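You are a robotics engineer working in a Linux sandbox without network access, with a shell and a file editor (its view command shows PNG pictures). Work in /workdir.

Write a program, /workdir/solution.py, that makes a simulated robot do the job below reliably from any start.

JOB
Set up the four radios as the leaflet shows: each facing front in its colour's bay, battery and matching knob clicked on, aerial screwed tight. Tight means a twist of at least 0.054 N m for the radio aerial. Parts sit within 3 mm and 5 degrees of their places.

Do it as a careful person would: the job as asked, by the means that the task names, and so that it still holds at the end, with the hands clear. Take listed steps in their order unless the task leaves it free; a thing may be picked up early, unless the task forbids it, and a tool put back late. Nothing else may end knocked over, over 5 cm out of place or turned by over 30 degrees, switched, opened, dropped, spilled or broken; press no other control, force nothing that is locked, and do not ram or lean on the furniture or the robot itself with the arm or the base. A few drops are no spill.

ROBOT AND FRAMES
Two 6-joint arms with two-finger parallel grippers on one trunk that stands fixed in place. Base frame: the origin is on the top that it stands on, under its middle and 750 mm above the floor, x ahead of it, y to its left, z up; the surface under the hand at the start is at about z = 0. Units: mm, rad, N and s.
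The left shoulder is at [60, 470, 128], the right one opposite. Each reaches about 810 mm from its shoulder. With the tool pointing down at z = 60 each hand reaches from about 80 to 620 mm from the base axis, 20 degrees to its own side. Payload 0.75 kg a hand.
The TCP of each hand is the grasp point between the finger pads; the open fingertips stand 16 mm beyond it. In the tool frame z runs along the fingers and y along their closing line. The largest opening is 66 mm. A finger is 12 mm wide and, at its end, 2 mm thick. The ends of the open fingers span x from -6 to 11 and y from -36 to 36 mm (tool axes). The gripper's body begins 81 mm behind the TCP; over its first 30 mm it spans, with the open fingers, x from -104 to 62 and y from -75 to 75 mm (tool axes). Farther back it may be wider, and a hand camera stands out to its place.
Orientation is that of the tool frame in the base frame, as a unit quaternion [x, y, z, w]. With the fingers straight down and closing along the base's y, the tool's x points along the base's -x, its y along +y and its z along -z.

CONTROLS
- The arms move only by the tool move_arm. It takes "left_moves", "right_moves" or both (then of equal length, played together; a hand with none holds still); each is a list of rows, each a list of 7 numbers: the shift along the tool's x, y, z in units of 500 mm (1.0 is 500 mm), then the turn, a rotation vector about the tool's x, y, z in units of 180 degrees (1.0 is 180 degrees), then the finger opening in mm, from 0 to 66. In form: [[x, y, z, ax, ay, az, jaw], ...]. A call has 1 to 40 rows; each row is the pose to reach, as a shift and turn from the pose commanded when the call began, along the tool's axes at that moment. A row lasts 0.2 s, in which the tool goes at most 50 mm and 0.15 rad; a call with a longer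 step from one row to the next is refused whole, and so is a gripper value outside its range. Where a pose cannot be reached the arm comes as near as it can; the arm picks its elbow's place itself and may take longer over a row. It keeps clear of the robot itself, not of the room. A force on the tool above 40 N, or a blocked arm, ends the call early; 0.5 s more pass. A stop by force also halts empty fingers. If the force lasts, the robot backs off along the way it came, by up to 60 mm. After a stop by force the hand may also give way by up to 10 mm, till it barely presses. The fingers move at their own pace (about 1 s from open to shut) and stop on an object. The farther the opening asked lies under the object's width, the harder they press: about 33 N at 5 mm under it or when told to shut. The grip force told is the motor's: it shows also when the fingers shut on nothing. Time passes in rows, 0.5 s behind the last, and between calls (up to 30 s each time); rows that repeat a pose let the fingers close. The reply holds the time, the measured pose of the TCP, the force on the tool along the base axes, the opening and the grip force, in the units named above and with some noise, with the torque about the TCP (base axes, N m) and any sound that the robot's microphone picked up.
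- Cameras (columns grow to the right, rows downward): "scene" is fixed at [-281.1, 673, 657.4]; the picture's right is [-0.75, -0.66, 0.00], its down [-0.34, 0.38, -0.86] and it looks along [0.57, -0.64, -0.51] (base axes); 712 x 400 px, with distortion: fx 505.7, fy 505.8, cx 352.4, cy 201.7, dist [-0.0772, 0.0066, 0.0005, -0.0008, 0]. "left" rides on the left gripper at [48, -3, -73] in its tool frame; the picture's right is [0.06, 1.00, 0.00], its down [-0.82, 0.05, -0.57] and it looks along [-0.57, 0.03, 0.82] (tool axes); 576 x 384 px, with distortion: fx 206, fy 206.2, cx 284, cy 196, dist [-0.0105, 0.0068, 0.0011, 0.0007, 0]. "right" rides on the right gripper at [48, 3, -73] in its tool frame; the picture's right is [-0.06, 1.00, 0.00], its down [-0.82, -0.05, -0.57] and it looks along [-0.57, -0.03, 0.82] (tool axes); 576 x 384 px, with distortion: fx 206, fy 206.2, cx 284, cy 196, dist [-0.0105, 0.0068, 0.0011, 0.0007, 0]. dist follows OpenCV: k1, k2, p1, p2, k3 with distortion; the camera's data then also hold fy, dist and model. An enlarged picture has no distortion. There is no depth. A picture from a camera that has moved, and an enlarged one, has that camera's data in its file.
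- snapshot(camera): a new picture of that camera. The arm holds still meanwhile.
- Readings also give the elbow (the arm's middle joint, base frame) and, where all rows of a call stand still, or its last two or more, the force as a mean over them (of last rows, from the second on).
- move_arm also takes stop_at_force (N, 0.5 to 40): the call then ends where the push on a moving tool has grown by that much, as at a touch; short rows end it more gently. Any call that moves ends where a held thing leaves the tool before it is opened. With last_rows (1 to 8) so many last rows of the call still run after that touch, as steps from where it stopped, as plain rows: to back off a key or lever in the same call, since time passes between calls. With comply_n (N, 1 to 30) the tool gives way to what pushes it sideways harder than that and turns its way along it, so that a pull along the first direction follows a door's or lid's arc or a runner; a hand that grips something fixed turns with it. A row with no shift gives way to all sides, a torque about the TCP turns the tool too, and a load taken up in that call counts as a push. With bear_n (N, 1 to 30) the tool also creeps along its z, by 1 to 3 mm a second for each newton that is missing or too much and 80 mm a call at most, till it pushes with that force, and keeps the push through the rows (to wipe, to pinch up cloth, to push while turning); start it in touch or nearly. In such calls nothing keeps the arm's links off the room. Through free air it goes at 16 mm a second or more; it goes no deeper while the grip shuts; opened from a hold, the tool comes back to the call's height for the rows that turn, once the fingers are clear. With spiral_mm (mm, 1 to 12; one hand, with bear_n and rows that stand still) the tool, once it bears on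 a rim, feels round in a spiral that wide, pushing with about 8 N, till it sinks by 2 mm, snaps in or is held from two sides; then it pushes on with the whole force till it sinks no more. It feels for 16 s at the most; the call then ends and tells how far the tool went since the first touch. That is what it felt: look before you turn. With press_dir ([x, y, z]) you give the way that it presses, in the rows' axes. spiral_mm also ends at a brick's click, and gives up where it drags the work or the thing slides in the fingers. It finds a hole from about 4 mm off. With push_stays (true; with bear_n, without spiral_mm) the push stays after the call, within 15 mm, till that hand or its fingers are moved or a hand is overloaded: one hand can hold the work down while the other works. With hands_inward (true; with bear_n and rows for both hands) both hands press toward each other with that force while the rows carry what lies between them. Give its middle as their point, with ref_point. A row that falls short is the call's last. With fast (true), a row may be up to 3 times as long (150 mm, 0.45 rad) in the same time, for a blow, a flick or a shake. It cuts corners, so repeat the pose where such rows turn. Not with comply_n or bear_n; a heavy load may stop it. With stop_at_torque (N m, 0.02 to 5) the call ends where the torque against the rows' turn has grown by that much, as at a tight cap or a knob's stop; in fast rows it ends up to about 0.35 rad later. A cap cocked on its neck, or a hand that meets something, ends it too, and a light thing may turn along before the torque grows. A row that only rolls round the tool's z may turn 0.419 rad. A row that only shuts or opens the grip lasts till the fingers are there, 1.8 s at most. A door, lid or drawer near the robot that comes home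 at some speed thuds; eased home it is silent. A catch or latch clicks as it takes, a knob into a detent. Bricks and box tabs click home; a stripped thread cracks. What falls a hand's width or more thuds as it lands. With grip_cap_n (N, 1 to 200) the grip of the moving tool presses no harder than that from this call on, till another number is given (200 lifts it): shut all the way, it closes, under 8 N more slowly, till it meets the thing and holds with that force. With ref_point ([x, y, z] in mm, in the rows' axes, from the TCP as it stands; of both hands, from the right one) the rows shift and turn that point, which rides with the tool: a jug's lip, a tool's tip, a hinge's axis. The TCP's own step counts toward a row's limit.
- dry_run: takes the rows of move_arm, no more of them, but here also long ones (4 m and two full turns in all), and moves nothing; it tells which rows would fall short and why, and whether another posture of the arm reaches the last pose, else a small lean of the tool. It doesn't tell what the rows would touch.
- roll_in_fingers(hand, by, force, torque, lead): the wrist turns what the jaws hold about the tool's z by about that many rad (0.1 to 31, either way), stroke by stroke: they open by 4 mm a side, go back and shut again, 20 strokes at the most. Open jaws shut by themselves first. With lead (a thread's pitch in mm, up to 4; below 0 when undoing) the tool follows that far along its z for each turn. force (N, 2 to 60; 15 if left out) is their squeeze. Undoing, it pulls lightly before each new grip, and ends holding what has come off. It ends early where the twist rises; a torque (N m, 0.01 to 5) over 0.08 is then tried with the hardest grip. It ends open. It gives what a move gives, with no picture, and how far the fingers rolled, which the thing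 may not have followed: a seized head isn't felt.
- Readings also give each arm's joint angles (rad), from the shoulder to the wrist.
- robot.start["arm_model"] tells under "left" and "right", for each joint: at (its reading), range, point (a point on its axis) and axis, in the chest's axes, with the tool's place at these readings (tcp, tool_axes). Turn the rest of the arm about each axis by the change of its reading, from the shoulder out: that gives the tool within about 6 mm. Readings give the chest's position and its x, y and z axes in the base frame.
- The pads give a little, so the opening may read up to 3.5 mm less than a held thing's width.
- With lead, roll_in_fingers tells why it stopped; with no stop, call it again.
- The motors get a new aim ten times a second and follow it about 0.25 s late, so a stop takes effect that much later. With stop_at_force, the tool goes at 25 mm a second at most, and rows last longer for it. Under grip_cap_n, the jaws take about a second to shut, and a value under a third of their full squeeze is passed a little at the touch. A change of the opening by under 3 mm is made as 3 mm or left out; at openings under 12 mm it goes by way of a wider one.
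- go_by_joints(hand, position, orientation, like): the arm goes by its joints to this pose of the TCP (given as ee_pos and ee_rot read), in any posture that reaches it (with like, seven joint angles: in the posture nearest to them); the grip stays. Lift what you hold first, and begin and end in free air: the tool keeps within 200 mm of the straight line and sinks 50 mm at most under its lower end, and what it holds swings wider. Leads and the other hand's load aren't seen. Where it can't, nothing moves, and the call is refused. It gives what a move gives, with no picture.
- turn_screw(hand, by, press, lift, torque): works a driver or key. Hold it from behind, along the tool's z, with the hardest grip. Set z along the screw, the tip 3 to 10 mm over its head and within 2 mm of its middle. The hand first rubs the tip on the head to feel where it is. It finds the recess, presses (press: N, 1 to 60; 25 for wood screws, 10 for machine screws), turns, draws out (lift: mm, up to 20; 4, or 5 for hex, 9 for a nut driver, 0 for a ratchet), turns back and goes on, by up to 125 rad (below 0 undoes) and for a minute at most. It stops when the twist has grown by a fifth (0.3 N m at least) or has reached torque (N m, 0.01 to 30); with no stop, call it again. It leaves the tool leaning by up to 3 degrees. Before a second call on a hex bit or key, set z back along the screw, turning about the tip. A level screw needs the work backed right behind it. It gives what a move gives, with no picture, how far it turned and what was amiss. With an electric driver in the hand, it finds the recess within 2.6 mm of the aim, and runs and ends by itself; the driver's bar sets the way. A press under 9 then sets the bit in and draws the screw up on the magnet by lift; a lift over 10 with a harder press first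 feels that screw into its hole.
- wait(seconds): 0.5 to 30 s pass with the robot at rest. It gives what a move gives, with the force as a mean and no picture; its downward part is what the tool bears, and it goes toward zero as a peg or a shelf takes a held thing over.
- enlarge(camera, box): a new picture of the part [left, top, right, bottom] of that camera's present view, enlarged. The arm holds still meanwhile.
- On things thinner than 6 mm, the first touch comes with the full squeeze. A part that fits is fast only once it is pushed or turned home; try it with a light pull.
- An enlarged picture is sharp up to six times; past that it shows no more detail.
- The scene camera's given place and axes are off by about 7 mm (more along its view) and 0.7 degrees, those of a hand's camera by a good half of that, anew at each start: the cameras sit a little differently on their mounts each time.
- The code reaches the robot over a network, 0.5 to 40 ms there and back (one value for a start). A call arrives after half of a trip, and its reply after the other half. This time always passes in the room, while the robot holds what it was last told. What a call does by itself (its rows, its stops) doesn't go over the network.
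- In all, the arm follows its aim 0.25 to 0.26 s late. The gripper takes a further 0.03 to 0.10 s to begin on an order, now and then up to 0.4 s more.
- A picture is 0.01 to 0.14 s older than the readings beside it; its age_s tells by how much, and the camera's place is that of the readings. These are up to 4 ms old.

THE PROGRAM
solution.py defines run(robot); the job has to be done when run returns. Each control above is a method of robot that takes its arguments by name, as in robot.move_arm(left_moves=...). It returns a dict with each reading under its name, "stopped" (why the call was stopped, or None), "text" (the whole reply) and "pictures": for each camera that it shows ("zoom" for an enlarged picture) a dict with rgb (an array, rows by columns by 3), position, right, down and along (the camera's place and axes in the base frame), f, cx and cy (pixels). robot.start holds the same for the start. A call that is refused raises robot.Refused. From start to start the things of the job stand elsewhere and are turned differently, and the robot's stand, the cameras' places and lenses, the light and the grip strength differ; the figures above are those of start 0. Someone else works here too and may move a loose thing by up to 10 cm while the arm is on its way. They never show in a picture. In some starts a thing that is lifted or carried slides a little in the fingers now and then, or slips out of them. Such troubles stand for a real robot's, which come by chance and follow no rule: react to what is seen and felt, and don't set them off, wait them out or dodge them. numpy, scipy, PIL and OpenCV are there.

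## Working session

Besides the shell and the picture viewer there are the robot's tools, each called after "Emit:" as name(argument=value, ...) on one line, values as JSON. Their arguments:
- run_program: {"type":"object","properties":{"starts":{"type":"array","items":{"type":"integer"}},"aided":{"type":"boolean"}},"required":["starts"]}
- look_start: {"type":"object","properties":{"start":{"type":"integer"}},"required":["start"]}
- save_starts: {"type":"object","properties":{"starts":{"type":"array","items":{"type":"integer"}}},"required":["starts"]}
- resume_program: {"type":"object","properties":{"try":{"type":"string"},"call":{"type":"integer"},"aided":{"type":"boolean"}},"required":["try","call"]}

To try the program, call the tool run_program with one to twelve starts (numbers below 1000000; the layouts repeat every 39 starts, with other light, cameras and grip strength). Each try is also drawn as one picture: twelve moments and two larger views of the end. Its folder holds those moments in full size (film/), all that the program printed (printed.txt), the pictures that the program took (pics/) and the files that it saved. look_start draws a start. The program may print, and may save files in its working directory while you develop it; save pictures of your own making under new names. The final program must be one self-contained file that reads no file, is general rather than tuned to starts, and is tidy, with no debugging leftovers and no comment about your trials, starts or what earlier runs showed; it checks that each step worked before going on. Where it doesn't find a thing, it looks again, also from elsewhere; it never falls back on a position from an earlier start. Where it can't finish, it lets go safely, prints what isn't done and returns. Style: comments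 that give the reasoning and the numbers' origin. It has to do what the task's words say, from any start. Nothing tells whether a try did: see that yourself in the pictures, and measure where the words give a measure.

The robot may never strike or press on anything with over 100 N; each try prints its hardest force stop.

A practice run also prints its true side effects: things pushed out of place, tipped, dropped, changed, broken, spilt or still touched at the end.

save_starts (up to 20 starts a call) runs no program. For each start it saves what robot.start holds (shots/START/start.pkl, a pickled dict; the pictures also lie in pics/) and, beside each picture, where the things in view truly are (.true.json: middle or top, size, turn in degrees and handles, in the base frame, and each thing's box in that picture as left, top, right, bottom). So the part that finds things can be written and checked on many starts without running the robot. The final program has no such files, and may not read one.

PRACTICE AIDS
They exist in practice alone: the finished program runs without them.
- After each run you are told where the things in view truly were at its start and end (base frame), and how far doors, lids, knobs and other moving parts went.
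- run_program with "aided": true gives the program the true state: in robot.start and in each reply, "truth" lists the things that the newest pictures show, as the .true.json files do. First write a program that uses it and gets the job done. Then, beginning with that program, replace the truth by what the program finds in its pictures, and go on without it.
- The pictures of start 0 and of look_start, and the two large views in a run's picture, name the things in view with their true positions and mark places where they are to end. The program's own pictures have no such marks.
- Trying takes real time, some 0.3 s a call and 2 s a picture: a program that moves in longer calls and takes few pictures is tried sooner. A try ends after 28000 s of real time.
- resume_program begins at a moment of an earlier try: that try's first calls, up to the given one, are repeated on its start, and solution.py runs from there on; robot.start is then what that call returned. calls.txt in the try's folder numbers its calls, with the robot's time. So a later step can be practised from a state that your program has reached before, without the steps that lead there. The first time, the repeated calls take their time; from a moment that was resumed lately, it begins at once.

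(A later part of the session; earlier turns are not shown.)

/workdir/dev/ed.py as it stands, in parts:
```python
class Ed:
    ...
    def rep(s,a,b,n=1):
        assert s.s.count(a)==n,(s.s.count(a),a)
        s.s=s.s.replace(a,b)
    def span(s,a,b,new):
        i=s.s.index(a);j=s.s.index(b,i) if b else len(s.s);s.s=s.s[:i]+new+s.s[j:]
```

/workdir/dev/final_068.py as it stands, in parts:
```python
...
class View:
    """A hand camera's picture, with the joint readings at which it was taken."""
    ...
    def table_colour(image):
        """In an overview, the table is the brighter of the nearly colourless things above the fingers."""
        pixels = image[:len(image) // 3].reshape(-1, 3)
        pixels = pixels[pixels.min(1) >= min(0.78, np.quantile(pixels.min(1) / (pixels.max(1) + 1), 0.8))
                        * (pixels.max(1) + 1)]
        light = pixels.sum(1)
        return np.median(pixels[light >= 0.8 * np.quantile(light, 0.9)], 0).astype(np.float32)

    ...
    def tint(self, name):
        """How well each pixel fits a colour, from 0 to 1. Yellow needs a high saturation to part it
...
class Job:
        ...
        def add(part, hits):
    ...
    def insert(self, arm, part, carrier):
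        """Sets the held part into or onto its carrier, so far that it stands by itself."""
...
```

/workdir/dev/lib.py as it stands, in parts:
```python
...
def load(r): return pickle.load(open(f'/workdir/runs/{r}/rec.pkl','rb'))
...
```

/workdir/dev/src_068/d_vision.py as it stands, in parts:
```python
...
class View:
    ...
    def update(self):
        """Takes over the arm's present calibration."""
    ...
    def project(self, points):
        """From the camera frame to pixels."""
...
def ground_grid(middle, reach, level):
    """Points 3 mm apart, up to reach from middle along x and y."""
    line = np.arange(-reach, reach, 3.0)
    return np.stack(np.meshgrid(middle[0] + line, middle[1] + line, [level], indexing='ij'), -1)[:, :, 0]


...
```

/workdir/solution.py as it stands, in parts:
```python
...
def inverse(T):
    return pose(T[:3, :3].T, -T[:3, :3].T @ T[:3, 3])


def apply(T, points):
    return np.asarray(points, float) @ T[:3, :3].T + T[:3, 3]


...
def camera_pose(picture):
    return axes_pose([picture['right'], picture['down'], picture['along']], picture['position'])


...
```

View /workdir/pics/s225.png

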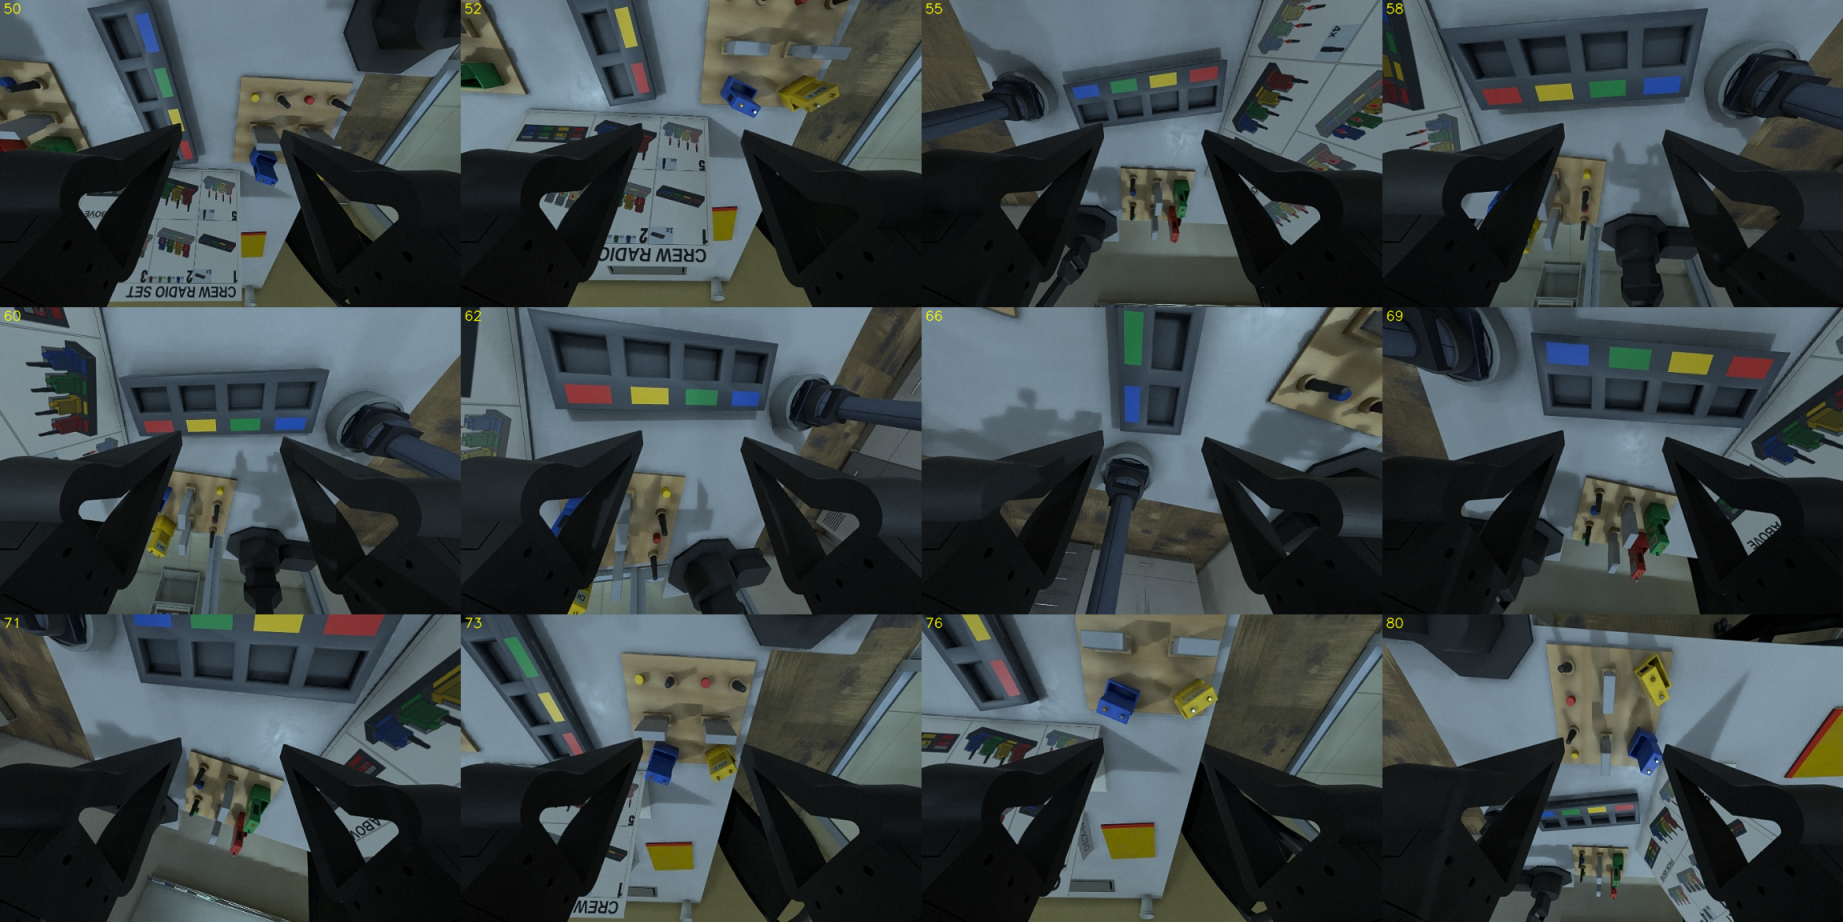

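View /workdir/pics/ends.png

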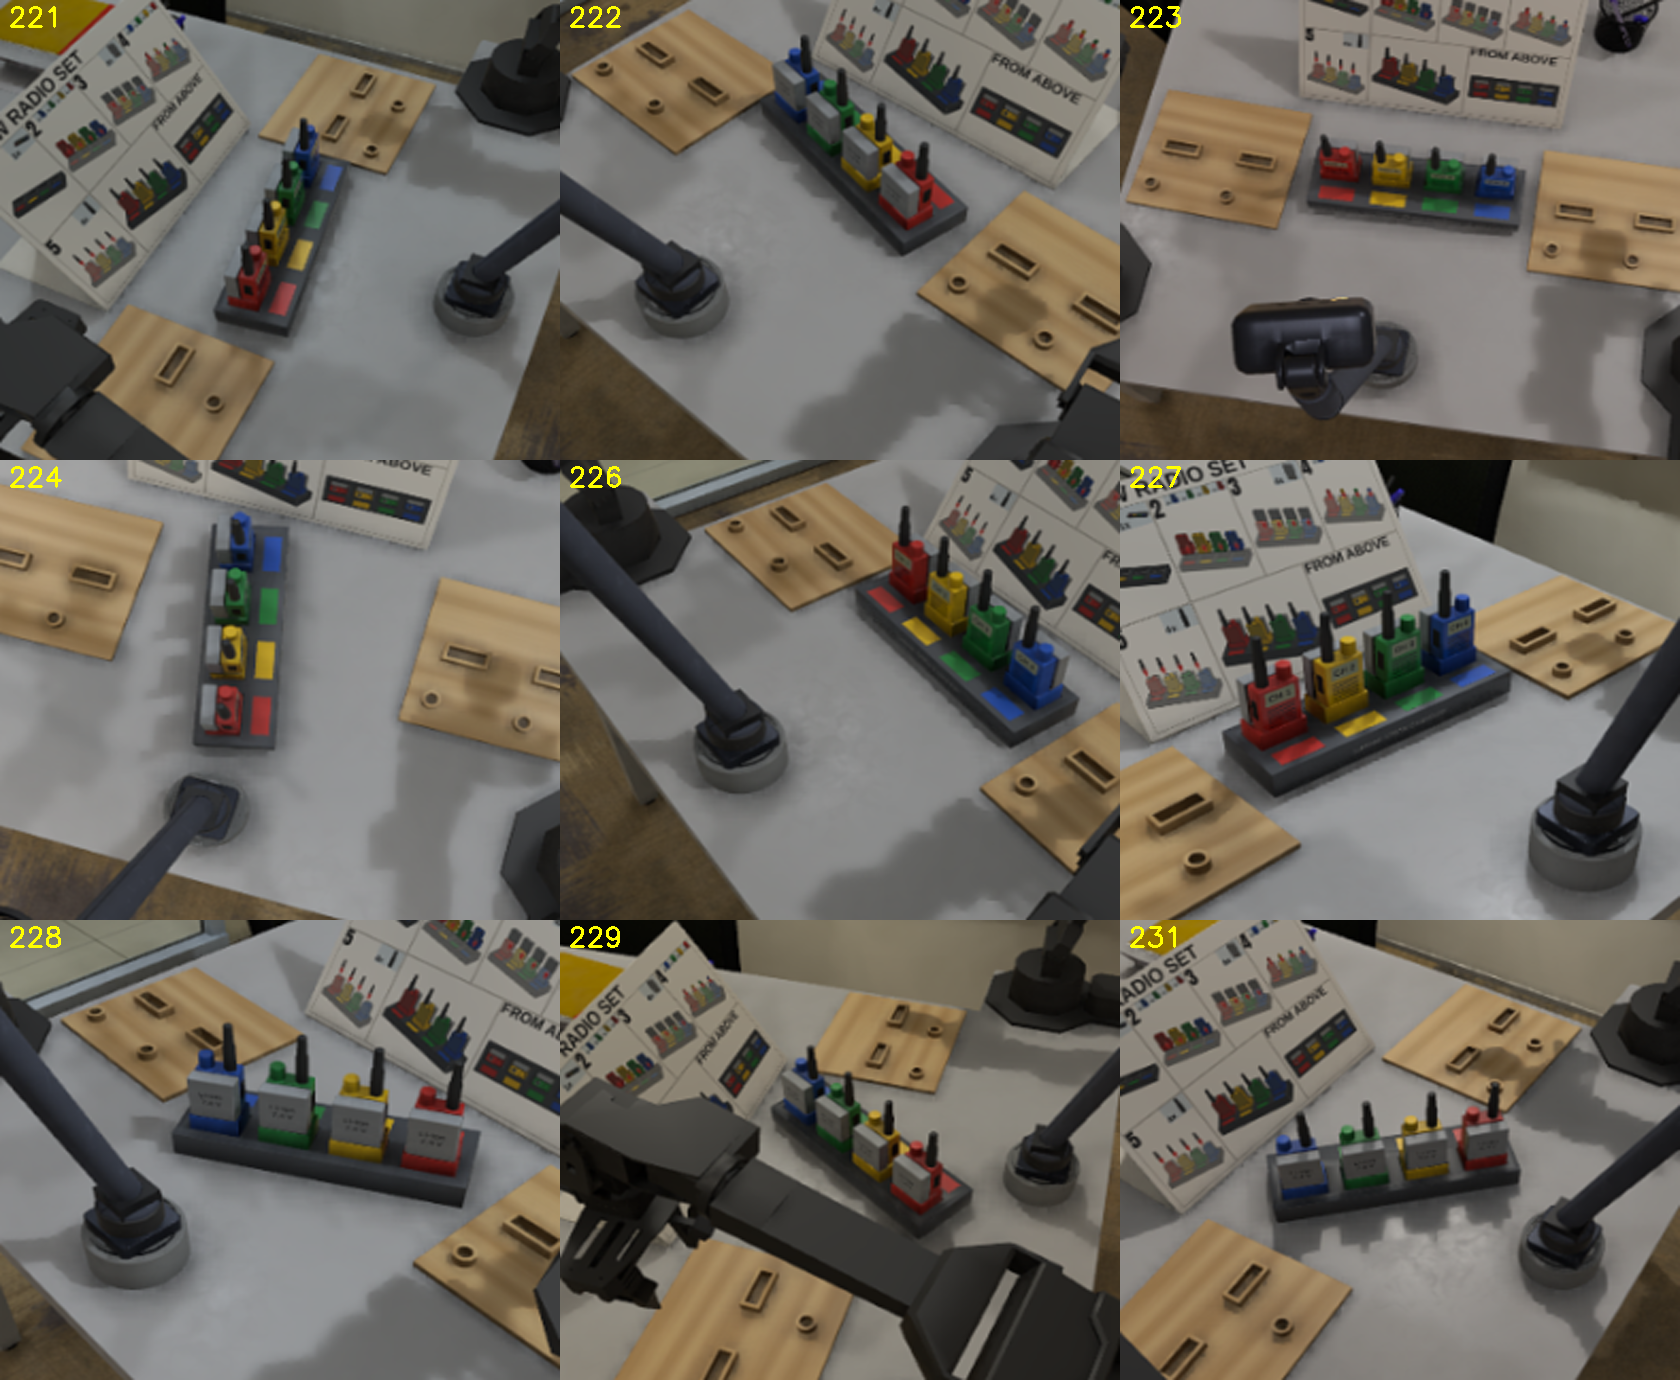

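```bash
cd /workdir; grep -n "white" src/*.py; grep -n "class View" -A95 src/d_vision.py | sed -n 1,130p; grep -n "def tint_map" -A22 src/d_vision.py; grep -n "^TINTS" -A12 src/*.py; ls runs/067_start225/pics | sed -n 1,8p; sed -n 76,110p runs/067_start225/calls.txt | tr '\n' ';'
```

```text
src/b_arm.py:81:        self.white = None           # the table's colour in this camera
src/d_vision.py:22:        if arm.white is None:
src/d_vision.py:23:            arm.white = self.table_colour(image)
src/d_vision.py:24:        self.image = image / arm.white      # the table reads 1 in each channel, whatever the light
11:class View:
12-    """A hand camera's picture, with the joint readings at which it was taken."""
13-
14-    def __init__(self, arm, picture):
15-        self.arm, self.width = arm, arm.width
16-        self.q = arm.chain.solve(camera_pose(picture) @ inverse(arm.mount), arm.q)
17-        self.focal = np.array([picture['f'], picture.get('fy', picture['f'])])
18-        self.centre = np.array([picture['cx'], picture['cy']])
19-        self.dist = picture.get('dist')
20-        image = cv2.GaussianBlur(picture['rgb'].astype(np.float32), (0, 0), 0.7)
21-        self.size = np.array(image.shape[1::-1])
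22-        if arm.white is None:
23-            arm.white = self.table_colour(image)
24-        self.image = image / arm.white      # the table reads 1 in each channel, whatever the light
25-        self.tints = {}
26-        self.update()
27-
28-    @staticmethod
29-    def table_colour(image):
30-        """In an overview, the table is the brighter of the nearly colourless things above the fingers."""
31-        pixels = image[:len(image) // 3].reshape(-1, 3)
32-        pixels = pixels[pixels.min(1) >= min(0.78, np.quantile(pixels.min(1) / (pixels.max(1) + 1), 0.8))
33-                        * (pixels.max(1) + 1)]
34-        light = pixels.sum(1)
35-        return np.median(pixels[light >= 0.8 * np.quantile(light, 0.9)], 0).astype(np.float32)
36-
37-    def update(self):
38-        """Takes over the arm's present calibration."""
39-        self.tool = self.arm.tool_at(self.q)
40-        self.T = self.tool @ self.arm.eye()
41-        mask = np.zeros(self.image.shape[:2], np.uint8)
42-        for side in (-1, 1):
43-            corners = apply(inverse(self.arm.eye()), finger_corners(self.width) * (1, side, 1))
44-            cv2.fillConvexPoly(mask, cv2.convexHull(self.project(corners).astype(np.int32)), 1)
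45-        self.fingers = cv2.dilate(mask, np.ones((3 + 2 * int(self.focal[0] / 150),) * 2, np.uint8))
46-
47-    def project(self, points):
48-        """From the camera frame to pixels."""
49-        xy = points[..., :2] / np.maximum(points[..., 2:], 1.0)
50-        if self.dist is not None:
51-            k1, k2, p1, p2 = self.dist[:4]
52-            r2 = np.minimum(np.sum(xy * xy, -1, keepdims=True), 4.0)
53-            xy = xy * (1 + k1 * r2 + k2 * r2 * r2 + 2 * (xy @ (p2, p1))[..., None]) + r2 * (p2, p1)
54-        return self.centre + self.focal * xy
55-
56-    def pixels(self, points):
57-        return self.project(apply(inverse(self.T), points))
58-
59-    def on_level(self, pixel, z):
60-        """Where the line of sight through a pixel meets that height (the slight distortion left out)."""
61-        ray = self.T[:3, :3] @ np.r_[(pixel - self.centre) / self.focal, 1]
62-        return self.T[:3, 3] + ray * (z - self.T[2, 3]) / min(ray[2], -0.01)
63-
64-    def shows(self, pixels, in_front=False):
65-        """Which pixels lie in the picture and clear of the fingers, or are known to be in front of them."""
66-        inside = np.all((pixels > 3) & (pixels < self.size - 4), -1)
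67-        u, v = np.moveaxis(np.clip(pixels, 0, self.size - 1).astype(int), -1, 0)
68-        return inside & ((self.fingers[v, u] == 0) | in_front)
69-
70-    @staticmethod
71-    def sample(image, pixels):
72-        pixels = np.ascontiguousarray(pixels, np.float32)
73-        return cv2.remap(image, pixels, None, cv2.INTER_LINEAR, borderMode=cv2.BORDER_REPLICATE)
74-
75-    def tint(self, name):
76-        """How well each pixel fits a colour, from 0 to 1. Yellow needs a high saturation to part it
77-        from the boards' wood, whose hue is near."""
78-        if name not in self.tints:
79-            hue, saturation, value = cv2.split(cv2.cvtColor(self.image, cv2.COLOR_RGB2HSV))
80-            if name == 'black':
81-                fit = (0.42 - value) / 0.12
82-            elif name == 'grey':
83-                fit = np.minimum((0.26 - saturation) / 0.1, (value - 0.3) / 0.1)
84-            else:
85-                middle, spread, least = {'red': (2, 18, 0.35), 'yellow': (50, 14, 0.58), 'green': (135, 45, 0.25),
86-                                         'blue': (222, 30, 0.33), 'wood': (33, 14, 0.18)}[name]
87-                off = np.abs((hue - middle + 180) % 360 - 180)
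88-                fit = np.minimum.reduce([(spread - off) / 5, (saturation - least) / 0.1, (value - 0.15) / 0.08])
89-            self.tints[name] = np.clip(fit, 0, 1).astype(np.float32)
90-        return self.tints[name]
91-
92-    def outline(self, part, T, others):
93-        """The edges of part, standing at T, that this picture should show, in the part's frame."""
94-        eye = apply(inverse(T), self.T[:3, 3])
95-        points, along, out, silhouette = part.shape.outline(eye)
96-        world = apply(T, points)
97-        # Nothing between the fingers is hidden by them, but black shows only against the gap, and only in outline.
98-        black = part.tint == 'black'
99-        between = np.abs(apply(inverse(self.tool), world)[:, 1]) < self.width / 2 + (-0.5 if black else 2)
100-        keep = self.shows(self.pixels(world), between) & (silhouette | (not black))
101-        keep &= points[:, 2] >= part.buried - 0.5
102-        keep[keep] = ~part.shape.hides(points[keep], eye)
103-        for other in others:
104-            if other is not part and keep.any():
105-                back = inverse(other.T if other.in_hand is None else self.tool @ other.in_hand)
106-                keep[keep] = ~other.shape.hides(apply(back, world[keep]), apply(back, self.T[:3, 3]), 0.5)
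220:def tint_map(views, tint, grid, probes):
221-    """For each grid point, how well the views show that colour at the probes' offsets from it."""
222-    total, seen = 0.0, 0.0
223-    for view, probe in itertools.product(views, probes):
224-        pixels = view.pixels(grid + probe)
225-        shown = view.shows(pixels)
226-        total, seen = total + shown * view.sample(view.tint(tint), pixels), seen + shown
227-    return total / (seen + 0.3)
228-
229-
230-def likely_spots(views, part, grid, count):
231-    """Up to count grid points where all views show the part's colour along an upright line and
232-    something else around it."""
233-    height, radius = part.shape.height, 16 if part.shape.is_round else 42
234-    core = tint_map(views, part.tint, grid, [f * height * Z for f in (0.45, 0.65, 0.85)])
235-    ring = tint_map(views, part.tint, grid, [turn(Z * a * DEG) @ (radius, 0, 0.65 * height) for a in range(0, 360, 60)])
236-    merit = cv2.GaussianBlur(core - 0.8 * ring, (0, 0), radius / 16)
237-    spots = []
238-    while len(spots) < count and merit.max() > 0.2:
239-        spots.append(grid[np.unravel_index(merit.argmax(), merit.shape)])
240-        merit[np.linalg.norm(grid - spots[-1], axis=2) < 0.7 * radius] = 0
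241-    return spots
242-
000_left.json
000_left.png
000_right.json
000_right.png
000_scene.json
000_scene.png
005_right.json
005_right.png
76 139.8 s snapshot;77 144.0 s move_arm;78 144.1 s snapshot;79 152.8 s move_arm;80 156.2 s move_arm;81 156.2 s snapshot;82 160.6 s move_arm;83 160.7 s snapshot;84 169.8 s move_arm;85 169.9 s snapshot;86 174.1 s move_arm;87 174.1 s snapshot;88 182.8 s move_arm;89 186.2 s move_arm;90 186.2 s snapshot;91 190.2 s move_arm;92 190.3 s snapshot;93 195.6 s move_arm;94 195.6 s snapshot;95 200.1 s move_arm;96 200.1 s snapshot;97 208.9 s move_arm;98 212.2 s move_arm;99 212.3 s snapshot;100 216.5 s move_arm;101 216.5 s snapshot;102 222.2 s dry_run;103 226.6 s move_arm;104 226.6 s snapshot;105 226.7 s dry_run;106 229.8 s move_arm;107 229.8 s snapshot;108 229.9 s dry_run;109 230.0 s dry_run;110 230.1 s dry_run;
```

```bash
cd /workdir/dev && cat > w225.py <<'EOF'
import sys,glob,cv2,numpy as np
sys.path.insert(0,'/workdir')
import final_068 as S
fs=sorted(glob.glob('/workdir/runs/067_start225/pics/0[0-8]*_left.png'))
print([f[-12:-9] for f in fs])
rd=lambda f:cv2.GaussianBlur(cv2.imread(f)[:,:,::-1].astype(np.float32),(0,0),0.7)
for f in fs[1:]: 
    w=S.View.table_colour(rd(f));print(f[-12:-9],w.round(),(w/w.max()).round(2))
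w=S.View.table_colour(rd(fs[1]))
class V(S.View):
    def __init__(s,im): s.image=im;s.tints={}
rows=[]
for f in (fs[1],[f for f in fs if '073' in f][0],[f for f in fs if '080' in f][0]):
    im=rd(f);v=V(im/w)
    rows.append(np.hstack([im,np.clip(im/w*170,0,255),np.dstack([v.tint('wood'),v.tint('grey')*0.6,v.tint('blue')])*255]))
cv2.imwrite('/workdir/pics/a.png',np.vstack(rows)[:,:,::-1].astype(np.uint8))
EOF
python w225.py
```

```text
['000', '043', '050', '052', '055', '058', '060', '062', '066', '069', '071', '073', '076', '078', '080', '083', '086', '088']
043 [116. 124. 106.] [0.94 1.   0.85]
050 [115. 132. 145.] [0.8  0.91 1.  ]
052 [112. 121. 106.] [0.93 1.   0.88]
055 [109. 124. 130.] [0.84 0.96 1.  ]
058 [106. 123. 133.] [0.8  0.93 1.  ]
060 [123. 141. 149.] [0.83 0.95 1.  ]
062 [116. 133. 140.] [0.83 0.95 1.  ]
066 [117. 135. 146.] [0.8  0.92 1.  ]
069 [104. 121. 130.] [0.8  0.93 1.  ]
071 [112. 131. 143.] [0.78 0.91 1.  ]
073 [116. 126. 107.] [0.92 1.   0.85]
076 [113. 122. 106.] [0.93 1.   0.87]
078 [117. 131. 139.] [0.84 0.94 1.  ]
080 [122. 141. 153.] [0.8  0.92 1.  ]
083 [109. 111.  96.] [0.98 1.   0.86]
086 [119. 136. 143.] [0.84 0.95 1.  ]
088 [132. 135. 115.] [0.98 1.   0.85]
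```

View /workdir/pics/a.png

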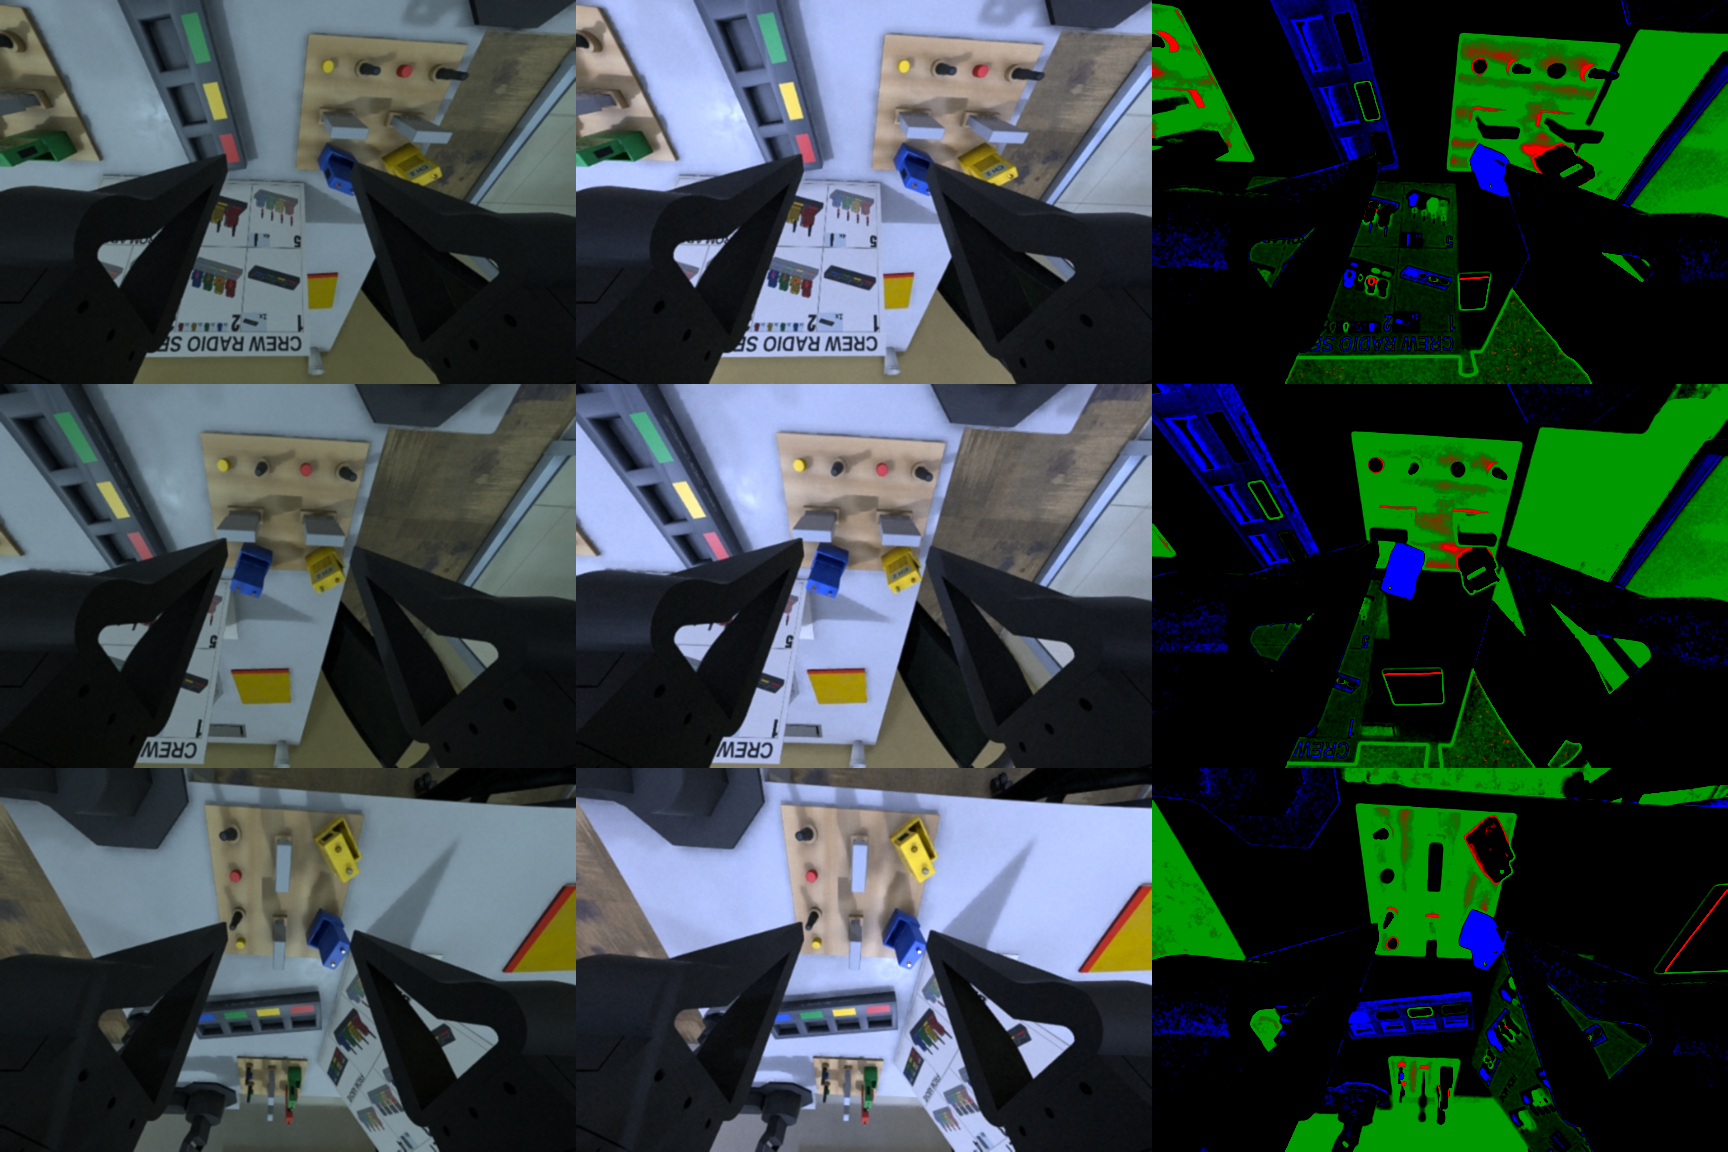

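```bash
cd /workdir; for r in 067 065 063; do for d in runs/${r}_start*; do echo -n "$(stat -c %y $d/solution.py | cut -c12-19)>$(stat -c %y $d/film.png | cut -c12-19) "; done; echo; done; nproc; cat runs/067_start225/pics/043_left.json; grep -n "def ground_grid" -A8 src/*.py; grep -n "def camera_pose" -A6 src/*.py; ls -d runs/*_start* | wc -l; ls shots | wc -l
```

```text
11:00:04>00:00:00 10:59:53>00:00:00 10:59:40>00:00:00 10:59:52>00:00:00 10:59:40>00:00:00 10:59:41>00:00:00 10:59:51>00:00:00 10:59:42>00:00:00 10:59:53>00:00:00 11:00:06>00:00:00 
07:33:52>00:00:00 07:33:49>00:00:00 07:33:36>00:00:00 07:33:38>00:00:00 07:33:38>00:00:00 07:33:23>00:00:00 07:33:23>00:00:00 07:33:24>00:00:00 07:33:38>00:00:00 07:33:24>00:00:00 
06:36:21>00:00:00 06:36:21>00:00:00 06:36:31>00:00:00 06:36:21>00:00:00 06:36:33>00:00:00 06:36:33>00:00:00 06:36:21>00:00:00 06:36:43>00:00:00 06:36:54>00:00:00 06:36:32>00:00:00 
2
{"position": [213.4, 145.1, 370.7], "right": [-0.0607, 0.9982, 0.0089], "down": [0.8084, 0.0438, 0.587], "along": [0.5855, 0.0429, -0.8095], "f": 206.0, "cx": 284.0, "cy": 196.0, "fy": 206.2, "dist": [-0.0105, 0.0068, 0.0011, 0.0007, 0], "model": "radial", "age_s": 0.041}src/d_vision.py:214:def ground_grid(middle, reach, level):
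src/d_vision.py-215-    """Points 3 mm apart, up to reach from middle along x and y."""
src/d_vision.py-216-    line = np.arange(-reach, reach, 3.0)
src/d_vision.py-217-    return np.stack(np.meshgrid(middle[0] + line, middle[1] + line, [level], indexing='ij'), -1)[:, :, 0]
src/d_vision.py-218-
src/d_vision.py-219-
src/d_vision.py-220-def tint_map(views, tint, grid, probes):
src/d_vision.py-221-    """For each grid point, how well the views show that colour at the probes' offsets from it."""
src/d_vision.py-222-    total, seen = 0.0, 0.0
src/a_base.py:102:def camera_pose(picture):
src/a_base.py-103-    return axes_pose([picture['right'], picture['down'], picture['along']], picture['position'])
src/a_base.py-104-
src/a_base.py-105-
src/a_base.py-106-def hand_down(position, yaw):
src/a_base.py-107-    """Tool pose with the fingers straight down and the camera on the side that yaw points to."""
src/a_base.py-108-    return pose(turn(Z * yaw) @ np.diag([1.0, -1.0, -1.0]), position)
216
39
```

```bash
cd /workdir/dev && cat > wall.py <<'EOF'
import sys,glob,json,os,cv2,numpy as np
sys.path.insert(0,'/workdir')
import final_068 as S
seen=set();out=[]
for d in sorted(glob.glob('/workdir/runs/0[3-6]*_start*'),reverse=True):
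    st=d.split('start')[1]
    for side in('left','right'):
        fs=sorted(glob.glob(f'{d}/pics/0[0-9][0-9]_{side}.png'))
        if len(fs)<2 or (st,side) in seen: continue
        f=fs[1];c=json.load(open(f[:-3]+'json'))
        g=lambda *k:next(np.array(c[x],float) for x in k if x in c)
        try: P,R=g('position'),np.c_[g('right'),g('down'),g('along')]
        except StopIteration: print(c);raise
        if abs(abs(P[1])-150)>25 or P[2]<280: continue
        seen.add((st,side))
        im=cv2.GaussianBlur(cv2.imread(f)[:,:,::-1].astype(np.float32),(0,0),0.7)
        old=S.View.table_colour(im)
        pts=np.array([(x,y,0) for x in range(100,400,5) for y in range(-110,111,5)],float)
        q=(pts-P)@R;px=(c['cx'],c['cy'])+c['f']*q[:,:2]/q[:,2:]
        ok=(px[:,0]>3)&(px[:,0]<572)&(px[:,1]>3)&(px[:,1]<128)
        p=im[px[ok,1].astype(int),px[ok,0].astype(int)];l=p.sum(1);k=l>=0.8*np.quantile(l,0.9)
        new=np.median(p[k],0)
        r=new/old;out.append((np.abs(r/r.mean()-1).max(),r.mean(),st,side,old.round(),new.round(),ok.sum(),k.mean().round(2)))
print(len(out))
for o in sorted(out,key=lambda o:-o[0])[:10]: print(o)
b=np.array([o[1] for o in out]);print('bright',np.quantile(b,[0,.02,.1,.5,.9,.98,1]).round(3),'kept',np.quantile([o[-1] for o in out],[0,.1,.5]),'n',min(o[-2] for o in out))
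EOF
time python wall.py
```

```text
326
(np.float32(0.19878244), np.float32(1.2112662), '225', 'left', array([116., 124., 106.], dtype=float32), array([121., 142., 154.], dtype=float32), np.int64(1482), np.float64(0.41))
(np.float32(0.045199215), np.float32(1.0729784), '83', 'left', array([128., 131., 132.], dtype=float32), array([141., 144., 135.], dtype=float32), np.int64(1490), np.float64(0.27))
(np.float32(0.043378472), np.float32(1.043847), '216', 'left', array([130., 132., 130.], dtype=float32), array([141., 138., 130.], dtype=float32), np.int64(1484), np.float64(0.31))
(np.float32(0.041181445), np.float32(1.0625437), '161', 'left', array([127., 133., 130.], dtype=float32), array([138., 143., 132.], dtype=float32), np.int64(1483), np.float64(0.27))
(np.float32(0.03665805), np.float32(1.0257815), '196', 'right', array([118., 114., 113.], dtype=float32), array([123., 119., 112.], dtype=float32), np.int64(1474), np.float64(0.28))
(np.float32(0.034742236), np.float32(1.1104246), '218', 'left', array([137., 134., 135.], dtype=float32), array([155., 151., 144.], dtype=float32), np.int64(1492), np.float64(0.29))
(np.float32(0.03457409), np.float32(0.9847396), '125', 'right', array([151., 155., 159.], dtype=float32), array([152., 155., 151.], dtype=float32), np.int64(1488), np.float64(0.34))
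(np.float32(0.033756852), np.float32(1.033413), '157', 'left', array([113., 123., 124.], dtype=float32), array([119., 129., 124.], dtype=float32), np.int64(1486), np.float64(0.3))
(np.float32(0.033678055), np.float32(1.0364741), '21', 'left', array([139., 144., 146.], dtype=float32), array([149., 149., 147.], dtype=float32), np.int64(1495), np.float64(0.34))
(np.float32(0.033175826), np.float32(0.9807858), '96', 'right', array([150., 147., 138.], dtype=float32), array([149., 147., 131.], dtype=float32), np.int64(1480), np.float64(0.28))
bright [0.923 0.943 0.97  1.005 1.054 1.097 1.211] kept [0.24 0.28 0.34] n 1446
real	0m15.281s
user	0m12.815s
sys	0m0.554s
```

```bash
cd /workdir && for r in 067 066 065 063; do for d in runs/${r}_start*; do echo -n "${d##*start}:$(stat -c %z $d/printed.txt | cut -c12-16) "; done; echo " from $(stat -c %y $(ls -d runs/${r}_start* | head -1)/solution.py | cut -c12-16)"; done; cd dev && python - <<'EOF'
from ed import Ed
with Ed('src/d_vision.py') as e:
    e.rep("""            arm.white = self.table_colour(image)
""","""            arm.white = self.table_colour(image, camera_pose(picture))
""")
    e.span("""    @staticmethod
    def table_colour(image):""","""    def update(self):""",'''    def table_colour(self, image, camera):
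        """In an overview, the table is the brighter of the nearly colourless things above the fingers.
        Under a strong blue cast that would be a board, so it is checked on the strip between the boards."""
        def brighter(pixels):
            light = pixels.sum(1)
            return np.median(pixels[light >= 0.8 * np.quantile(light, 0.9)], 0).astype(np.float32)

        band = image[:len(image) // 3]
        pixels = band.reshape(-1, 3)
        greyness = pixels.min(1) / (pixels.max(1) + 1)
        colour = brighter(pixels[greyness >= min(0.78, np.quantile(greyness, 0.8))])
        u, v = self.project(apply(inverse(camera), ground_grid((250, 0), 110, 0.0))).reshape(-1, 2).astype(int).T
        shown = (u >= 0) & (u < band.shape[1]) & (v >= 0) & (v < band.shape[0])
        if not shown.any():
            return colour
        strip = brighter(band[v[shown], u[shown]])
        # Lamps and glare shift a channel by up to 5 % from place to place; wood is 20 % off.
        return strip if np.abs(strip / colour / np.mean(strip / colour) - 1).max() > 0.1 else colour

''')
EOF
cd .. && dev/build.sh && cp solution.py dev/final_069.py && cd dev && cat > wall2.py <<'EOF'
import sys,glob,json,os,cv2,numpy as np
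sys.path.insert(0,'/workdir')
import final_068 as O, final_069 as S
seen=set();out=[]
class V(S.View):
    def __init__(s,c): s.focal=np.array([c['f'],c['fy']]);s.centre=np.array([c['cx'],c['cy']]);s.dist=c['dist']
for d in sorted(glob.glob('/workdir/runs/0[3-6]*_start*'),reverse=True):
    st=d.split('start')[1]
    for side in('left','right'):
        fs=sorted(glob.glob(f'{d}/pics/0[0-9][0-9]_{side}.png'))
        if len(fs)<2 or (st,side) in seen: continue
        f=fs[1];c=json.load(open(f[:-3]+'json'));P=c['position']
        if abs(abs(P[1])-150)>25 or P[2]<280: continue
        seen.add((st,side))
        im=cv2.GaussianBlur(cv2.imread(f)[:,:,::-1].astype(np.float32),(0,0),0.7)
        old=O.View.table_colour(im);new=V(c).table_colour(im,S.camera_pose(c))
        out.append((np.abs(new-old).max(),st,side,old.round(),new.round()))
print(len(out),'changed at all:',sum(o[0]>0 for o in out))
for o in sorted(out,key=lambda o:-o[0])[:5]: print(o)
EOF
python wall2.py
```

```text
221:11:13 222:11:14 223:11:13 224:11:16 225:12:55 226:11:14 227:11:13 228:11:14 229:11:13 231:11:14  from 11:00
59:10:54 60:09:53 61:09:50 62:09:46 63:09:50 64:10:01 65:08:37 66:09:52  from 07:54
114:07:51 36:07:52 70:07:51 71:07:51 72:07:52 73:07:50 74:07:50 75:07:50 76:07:50 77:07:50  from 07:33
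30:06:48 31:06:52 32:06:47 33:06:49 34:06:47 35:06:48 36:07:24 37:06:47 38:06:48 69:06:56  from 06:36
2216 solution.py
326 changed at all: 1
(np.float32(47.826645), '225', 'left', array([116., 124., 106.], dtype=float32), array([121., 142., 154.], dtype=float32))
(np.float32(0.0), '231', 'left', array([158., 156., 154.], dtype=float32), array([158., 156., 154.], dtype=float32))
(np.float32(0.0), '231', 'right', array([162., 161., 157.], dtype=float32), array([162., 161., 157.], dtype=float32))
(np.float32(0.0), '229', 'left', array([125., 119., 110.], dtype=float32), array([125., 119., 110.], dtype=float32))
(np.float32(0.0), '229', 'right', array([129., 127., 119.], dtype=float32), array([129., 127., 119.], dtype=float32))
```

```bash
cd /workdir && for d in runs/05[0-9]_start* runs/06[0-3]_start*; do [ -f $d/printed.txt ] && echo "$(( ( $(stat -c %Z $d/printed.txt) - $(stat -c %Y $d/solution.py) ) / 60 )) ${d#runs/} $(tail -1 $d/printed.txt | cut -c1-70)"; done > /tmp/dur.txt; wc -l /tmp/dur.txt; sort -rn /tmp/dur.txt | head -12; grep -vc "All four" /tmp/dur.txt; awk 'length>120' solution.py | wc -l
```

```text
67 /tmp/dur.txt
72 055_start24 All four radios are set up.
47 063_start36 Not done: red radio's battery
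42 055_start21 All four radios are set up.
26 055_start22 All four radios are set up.
26 051_start163 aerial True
23 061_start207 All four radios are set up.
23 055_start29 All four radios are set up.
23 055_start28 All four radios are set up.
23 055_start27 All four radios are set up.
22 061_start206 All four radios are set up.
22 055_start25 All four radios are set up.
22 055_start23 All four radios are set up.
12
0
```

Emit:
run_program(starts=[225])

```text
start 225: the program ran to its end; ended at 1407 s after 961 calls; force stops 0; side effects: none; picture: runs/068_start225/film.png
truly, at the start (base frame, mm): radio charger middle [248.0, 12.0, 17.0], turned -169.0 degrees; red crew radio middle [367.0, -372.0, 63.0], turned -90.0 degrees; yellow crew radio middle [368.0, 389.0, 63.0], turned -51.0 degrees; green crew radio middle [367.0, -252.0, 63.0], turned -90.0 degrees; blue crew radio middle [372.0, 261.0, 63.0], turned 70.0 degrees; radio battery middle [297.0, -372.0, 55.0], turned -90.0 degrees; red channel knob middle [223.0, 339.0, 18.0], turned -90.0 degrees; radio aerial middle [223.0, -344.0, 40.0], turned -90.0 degrees; radio battery middle [296.0, 368.0, 55.0], turned -90.0 degrees; yellow channel knob middle [224.0, 219.0, 18.0], turned -90.0 degrees; radio aerial middle [222.0, 395.0, 40.0], turned -90.0 degrees; radio battery middle [297.0, -252.0, 55.0], turned -90.0 degrees; green channel knob middle [223.0, -400.0, 18.0], turned -90.0 degrees; radio aerial middle [223.0, -224.0, 40.0], turned -90.0 degrees; radio battery middle [297.0, 248.0, 55.0], turned -90.0 degrees; blue channel knob middle [223.0, -280.0, 18.0], turned -90.0 degrees
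truly, at the end (base frame, mm): radio charger middle [248.0, 12.0, 17.0], turned -169.0 degrees; red crew radio middle [366.0, 21.0, 66.0], turned -168.0 degrees; yellow crew radio middle [289.0, 6.0, 66.0], turned -168.0 degrees; green crew radio middle [212.0, -9.0, 66.0], turned -168.0 degrees; blue crew radio middle [136.0, -25.0, 66.0], turned -168.0 degrees; radio battery middle [138.0, -36.0, 64.0], turned -168.0 degrees; red channel knob middle [351.0, 27.0, 119.0], turned -123.0 degrees; radio aerial middle [146.0, -13.0, 141.0], turned 152.0 degrees; radio battery middle [368.0, 10.0, 64.0], turned -168.0 degrees; yellow channel knob middle [274.0, 12.0, 119.0], turned -107.0 degrees; radio aerial middle [376.0, 33.0, 141.0], turned -132.0 degrees; radio battery middle [215.0, -20.0, 64.0], turned -168.0 degrees; green channel knob middle [197.0, -3.0, 119.0], turned 149.0 degrees; radio aerial middle [223.0, 2.0, 141.0], turned 139.0 degrees; radio battery middle [291.0, -5.0, 64.0], turned -168.0 degrees; blue channel knob middle [121.0, -19.0, 119.0], turned 147.0 degrees
All four radios are set up.
```

View /workdir/runs/068_start225/film.png

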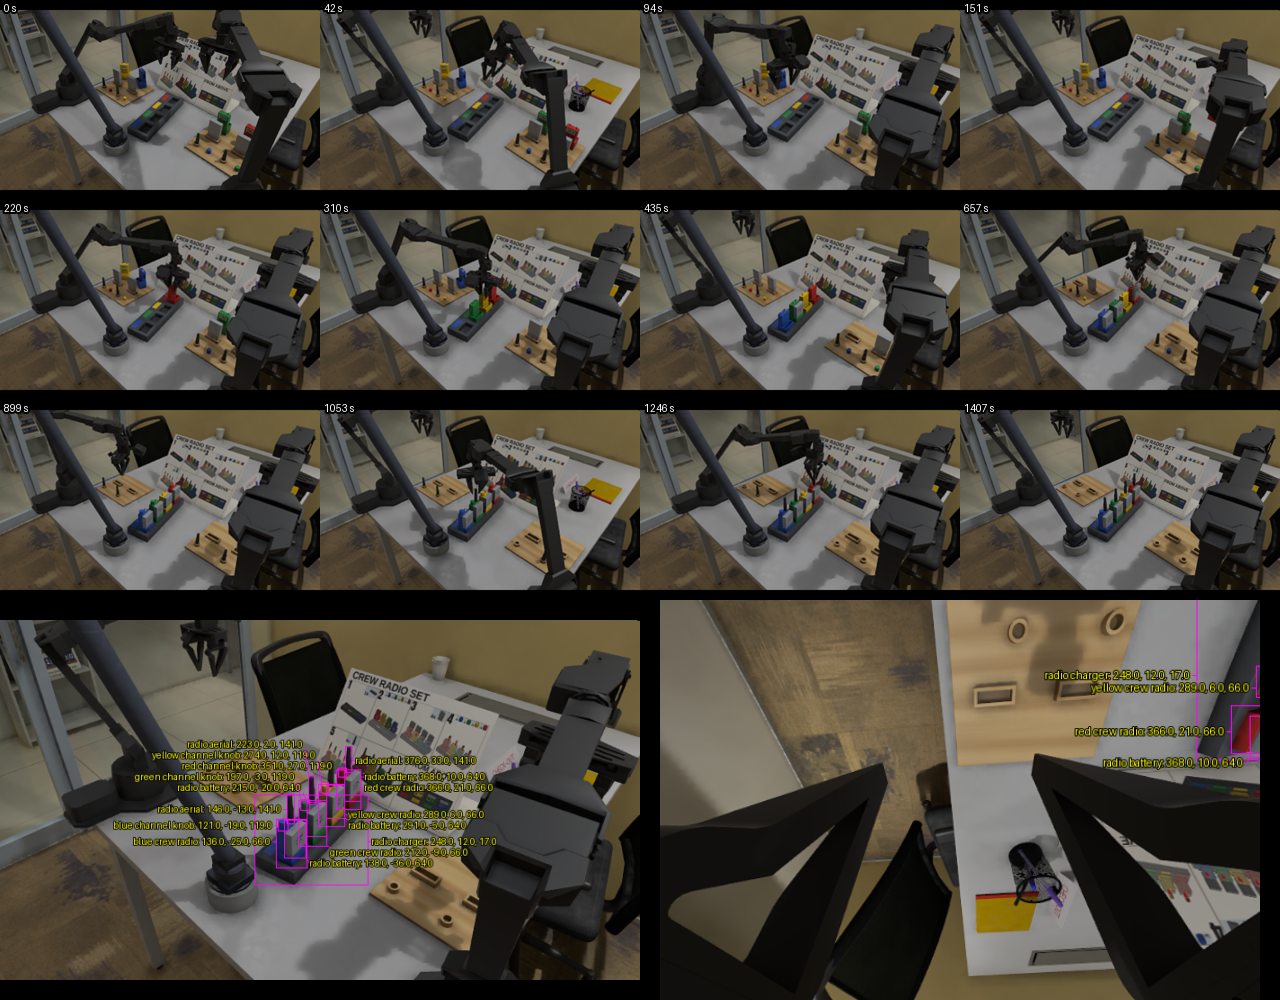

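```bash
cd /workdir && cmp solution.py runs/068_start225/solution.py && echo same && grep -niE "open\(|truth|pickle|imwrite|DEV HOOK|start [0-9]|trial" solution.py; grep -n "print(" solution.py; for s in 221 222 223 224 226 227 228 229 231; do echo "$s dry_runs $(grep -c dry_run runs/067_start$s/calls.txt) calls $(wc -l < runs/067_start$s/calls.txt)"; done; grep -n "def tighten\|def screw\|def secure" -A48 src/e_job.py | sed -n 1,130p
```

```text
same
2158:            print(trouble)
2194:                    print(trouble)
2203:            print(trouble)
2208:            print(trouble)
2212:        print('Not done: ' + ', '.join(left) if left else 'All four radios are set up.')
221 dry_runs 14 calls 886
222 dry_runs 14 calls 951
223 dry_runs 12 calls 904
224 dry_runs 32 calls 981
226 dry_runs 12 calls 906
227 dry_runs 14 calls 883
228 dry_runs 12 calls 909
229 dry_runs 10 calls 849
231 dry_runs 10 calls 891
811:    def screw(self, arm, part):
812-        """Stroke by stroke, until the twist stops the wrist and a fresh grip gets no farther."""
813-        stopped, level = False, arm.tool[2, 3]
814-        for _ in range(14):
815-            if FITS['aerial'].fills(arm.width):
816-                angle = arm.roll(ROLL_LIMIT - arm.q[5], 0.3 if part.turned < THREAD / 2 else 0.15,
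817-                                 stop_at_torque=TIGHTEN)
818-                part.turned += angle
819-                before, stopped = stopped, 'torque' in (arm.reply['stopped'] or '') and FITS['aerial'].fills(arm.width)
820-                if before and stopped and angle < 0.5:
821-                    break
822-            arm.ease()
823-            arm.grip(22)        # 4 mm a side: the fingertips pass between the aerial and the knob
824-            if arm.q[5] > ROLL_LIMIT - 1:
825-                if arm.tool[2, 3] < level - 3.5:
826-                    self.move(arm, shift(z=level - arm.tool[2, 3]) @ arm.tool)
827-                arm.roll(-ROLL_LIMIT - arm.q[5])
828-            self.centre_on(arm, part)
829-            arm.grip(0)
830-        else:
831-            raise Trouble(f'the aerial of the {part.home} does not get tight')
832-        if part.turned < THREAD - math.pi:
833-            raise Trouble(f'the aerial of the {part.home} jams in its thread')
834-
835-    def fit_on(self, arm, part, carrier):
836-        arm.sounds.clear()
837-        self.insert(arm, part, carrier)
838-        if part.name in SNAP_FITS:
839-            # A battery let go half way would lean and jam. The pads hold to about 20 N.
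840-            yaw = yaw_of(arm.tool) if part.shape.is_round else None
841-            arm.push(self.holding_at(arm, self.seat_of(part, carrier), yaw), 20)
842-        top = apply(arm.tool @ part.in_hand, part.shape.height * Z)[2]
843-        self.hand_off(arm)
844-        part.home = carrier
845-        self.settle(carrier)
846-        if part.name == 'aerial':
847-            self.screw(arm, part)
848-        self.withdraw(arm, top)
849-        part.is_done = arm.clicked if part.name in SNAP_FITS else self.check_standing(arm, part)
850-        if part.name == 'aerial' and 'pop' in arm.sounds:       # the fingers have brushed the knob off
851-            for other in self.parts:
852-                other.is_done &= not (other.name == 'knob' and other.home is carrier)
853-
854:    def secure(self, part):
855-        """Makes a part fast that is on its carrier already, after making sure that it is there."""
856-        arm = min(self.arms, key=lambda arm: arm.stretch(hand_down(part.middle, 0)) - 60 * (arm is self.active))
857-
858-        def holding(yaw):
859-            return self.levelled(part.T) @ FITS[part.name].grasp(yaw - yaw_of(part.T))
860-
861-        yaw = self.front_yaw(arm, part if part.name == 'radio' else part.home, holding)
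862-        self.approach(arm, part, shift(z=60) @ holding(yaw), 66)
863-        self.check_carrier(arm, part, part.home)
864-        # A battery, grey against the table, hardly shows behind the tower: the fingertips feel for it.
865-        if part.name != 'battery' and not self.check_standing(arm, part):
866-            part.home = None
867-            raise Lost(part)
868-        if part.name == 'aerial':
869-            arm.grip(22)
870-            self.move(arm, shift(z=9) @ holding(yaw), 10)
871-            self.centre_on(arm, part)
872-            arm.grip(0)
873-            self.screw(arm, part)
874-            self.withdraw(arm, part.T[2, 3] + AERIAL.height)
875-        elif part.name != 'radio':
876-            self.click_home(arm, part)
877-        part.is_done = True
878-
879-    # ---- planning
880-
881-    def others(self, part):
882-        return [thing for thing in self.parts + self.fixtures if thing is not part]
883-
884-    def free_spots(self, part, arm=None):
885-        """Places on the table with room around the part, those best for that arm, or for both, first."""
886-        spots = []
887-        for x, y in itertools.product(range(100, 401, 15), range(-315, 316, 15)):
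888-            room = self.room([(x, y, 5)], self.others(part)) - (12 if part.shape.is_round else 35)
889-            far = max(one.stretch(shift(x, y) @ FITS[part.name].grasp(0)) for one in ([arm] if arm else self.arms))
890-            # One arm is asked about for a tilted hand, which needs more room from the robot's body.
891-            cramped = max(0, 210 - np.linalg.norm(self.from_body(arm, np.array([x, y, 0])))) if arm else 0
892-            if room > 8:
893-                spots.append((min(room, 60) - 0.3 * max(0, far - (420 if arm else 540)) - 0.7 * cramped, x, y))
894-        return [(x, y) for _, x, y in sorted(spots, reverse=True)]
895-
896-    def plan(self, part, seat):
897-        """Arm, grasp and goal for the part's next move: its seat if one arm can carry it there, else a
898-        place on the table from which one can."""
899-        for slack in (0.0, SLACK):
900-            ways = self.grasps(part, part.T, seat, slack)
901-            if ways:
902-                return *ways[0][1:], seat
```

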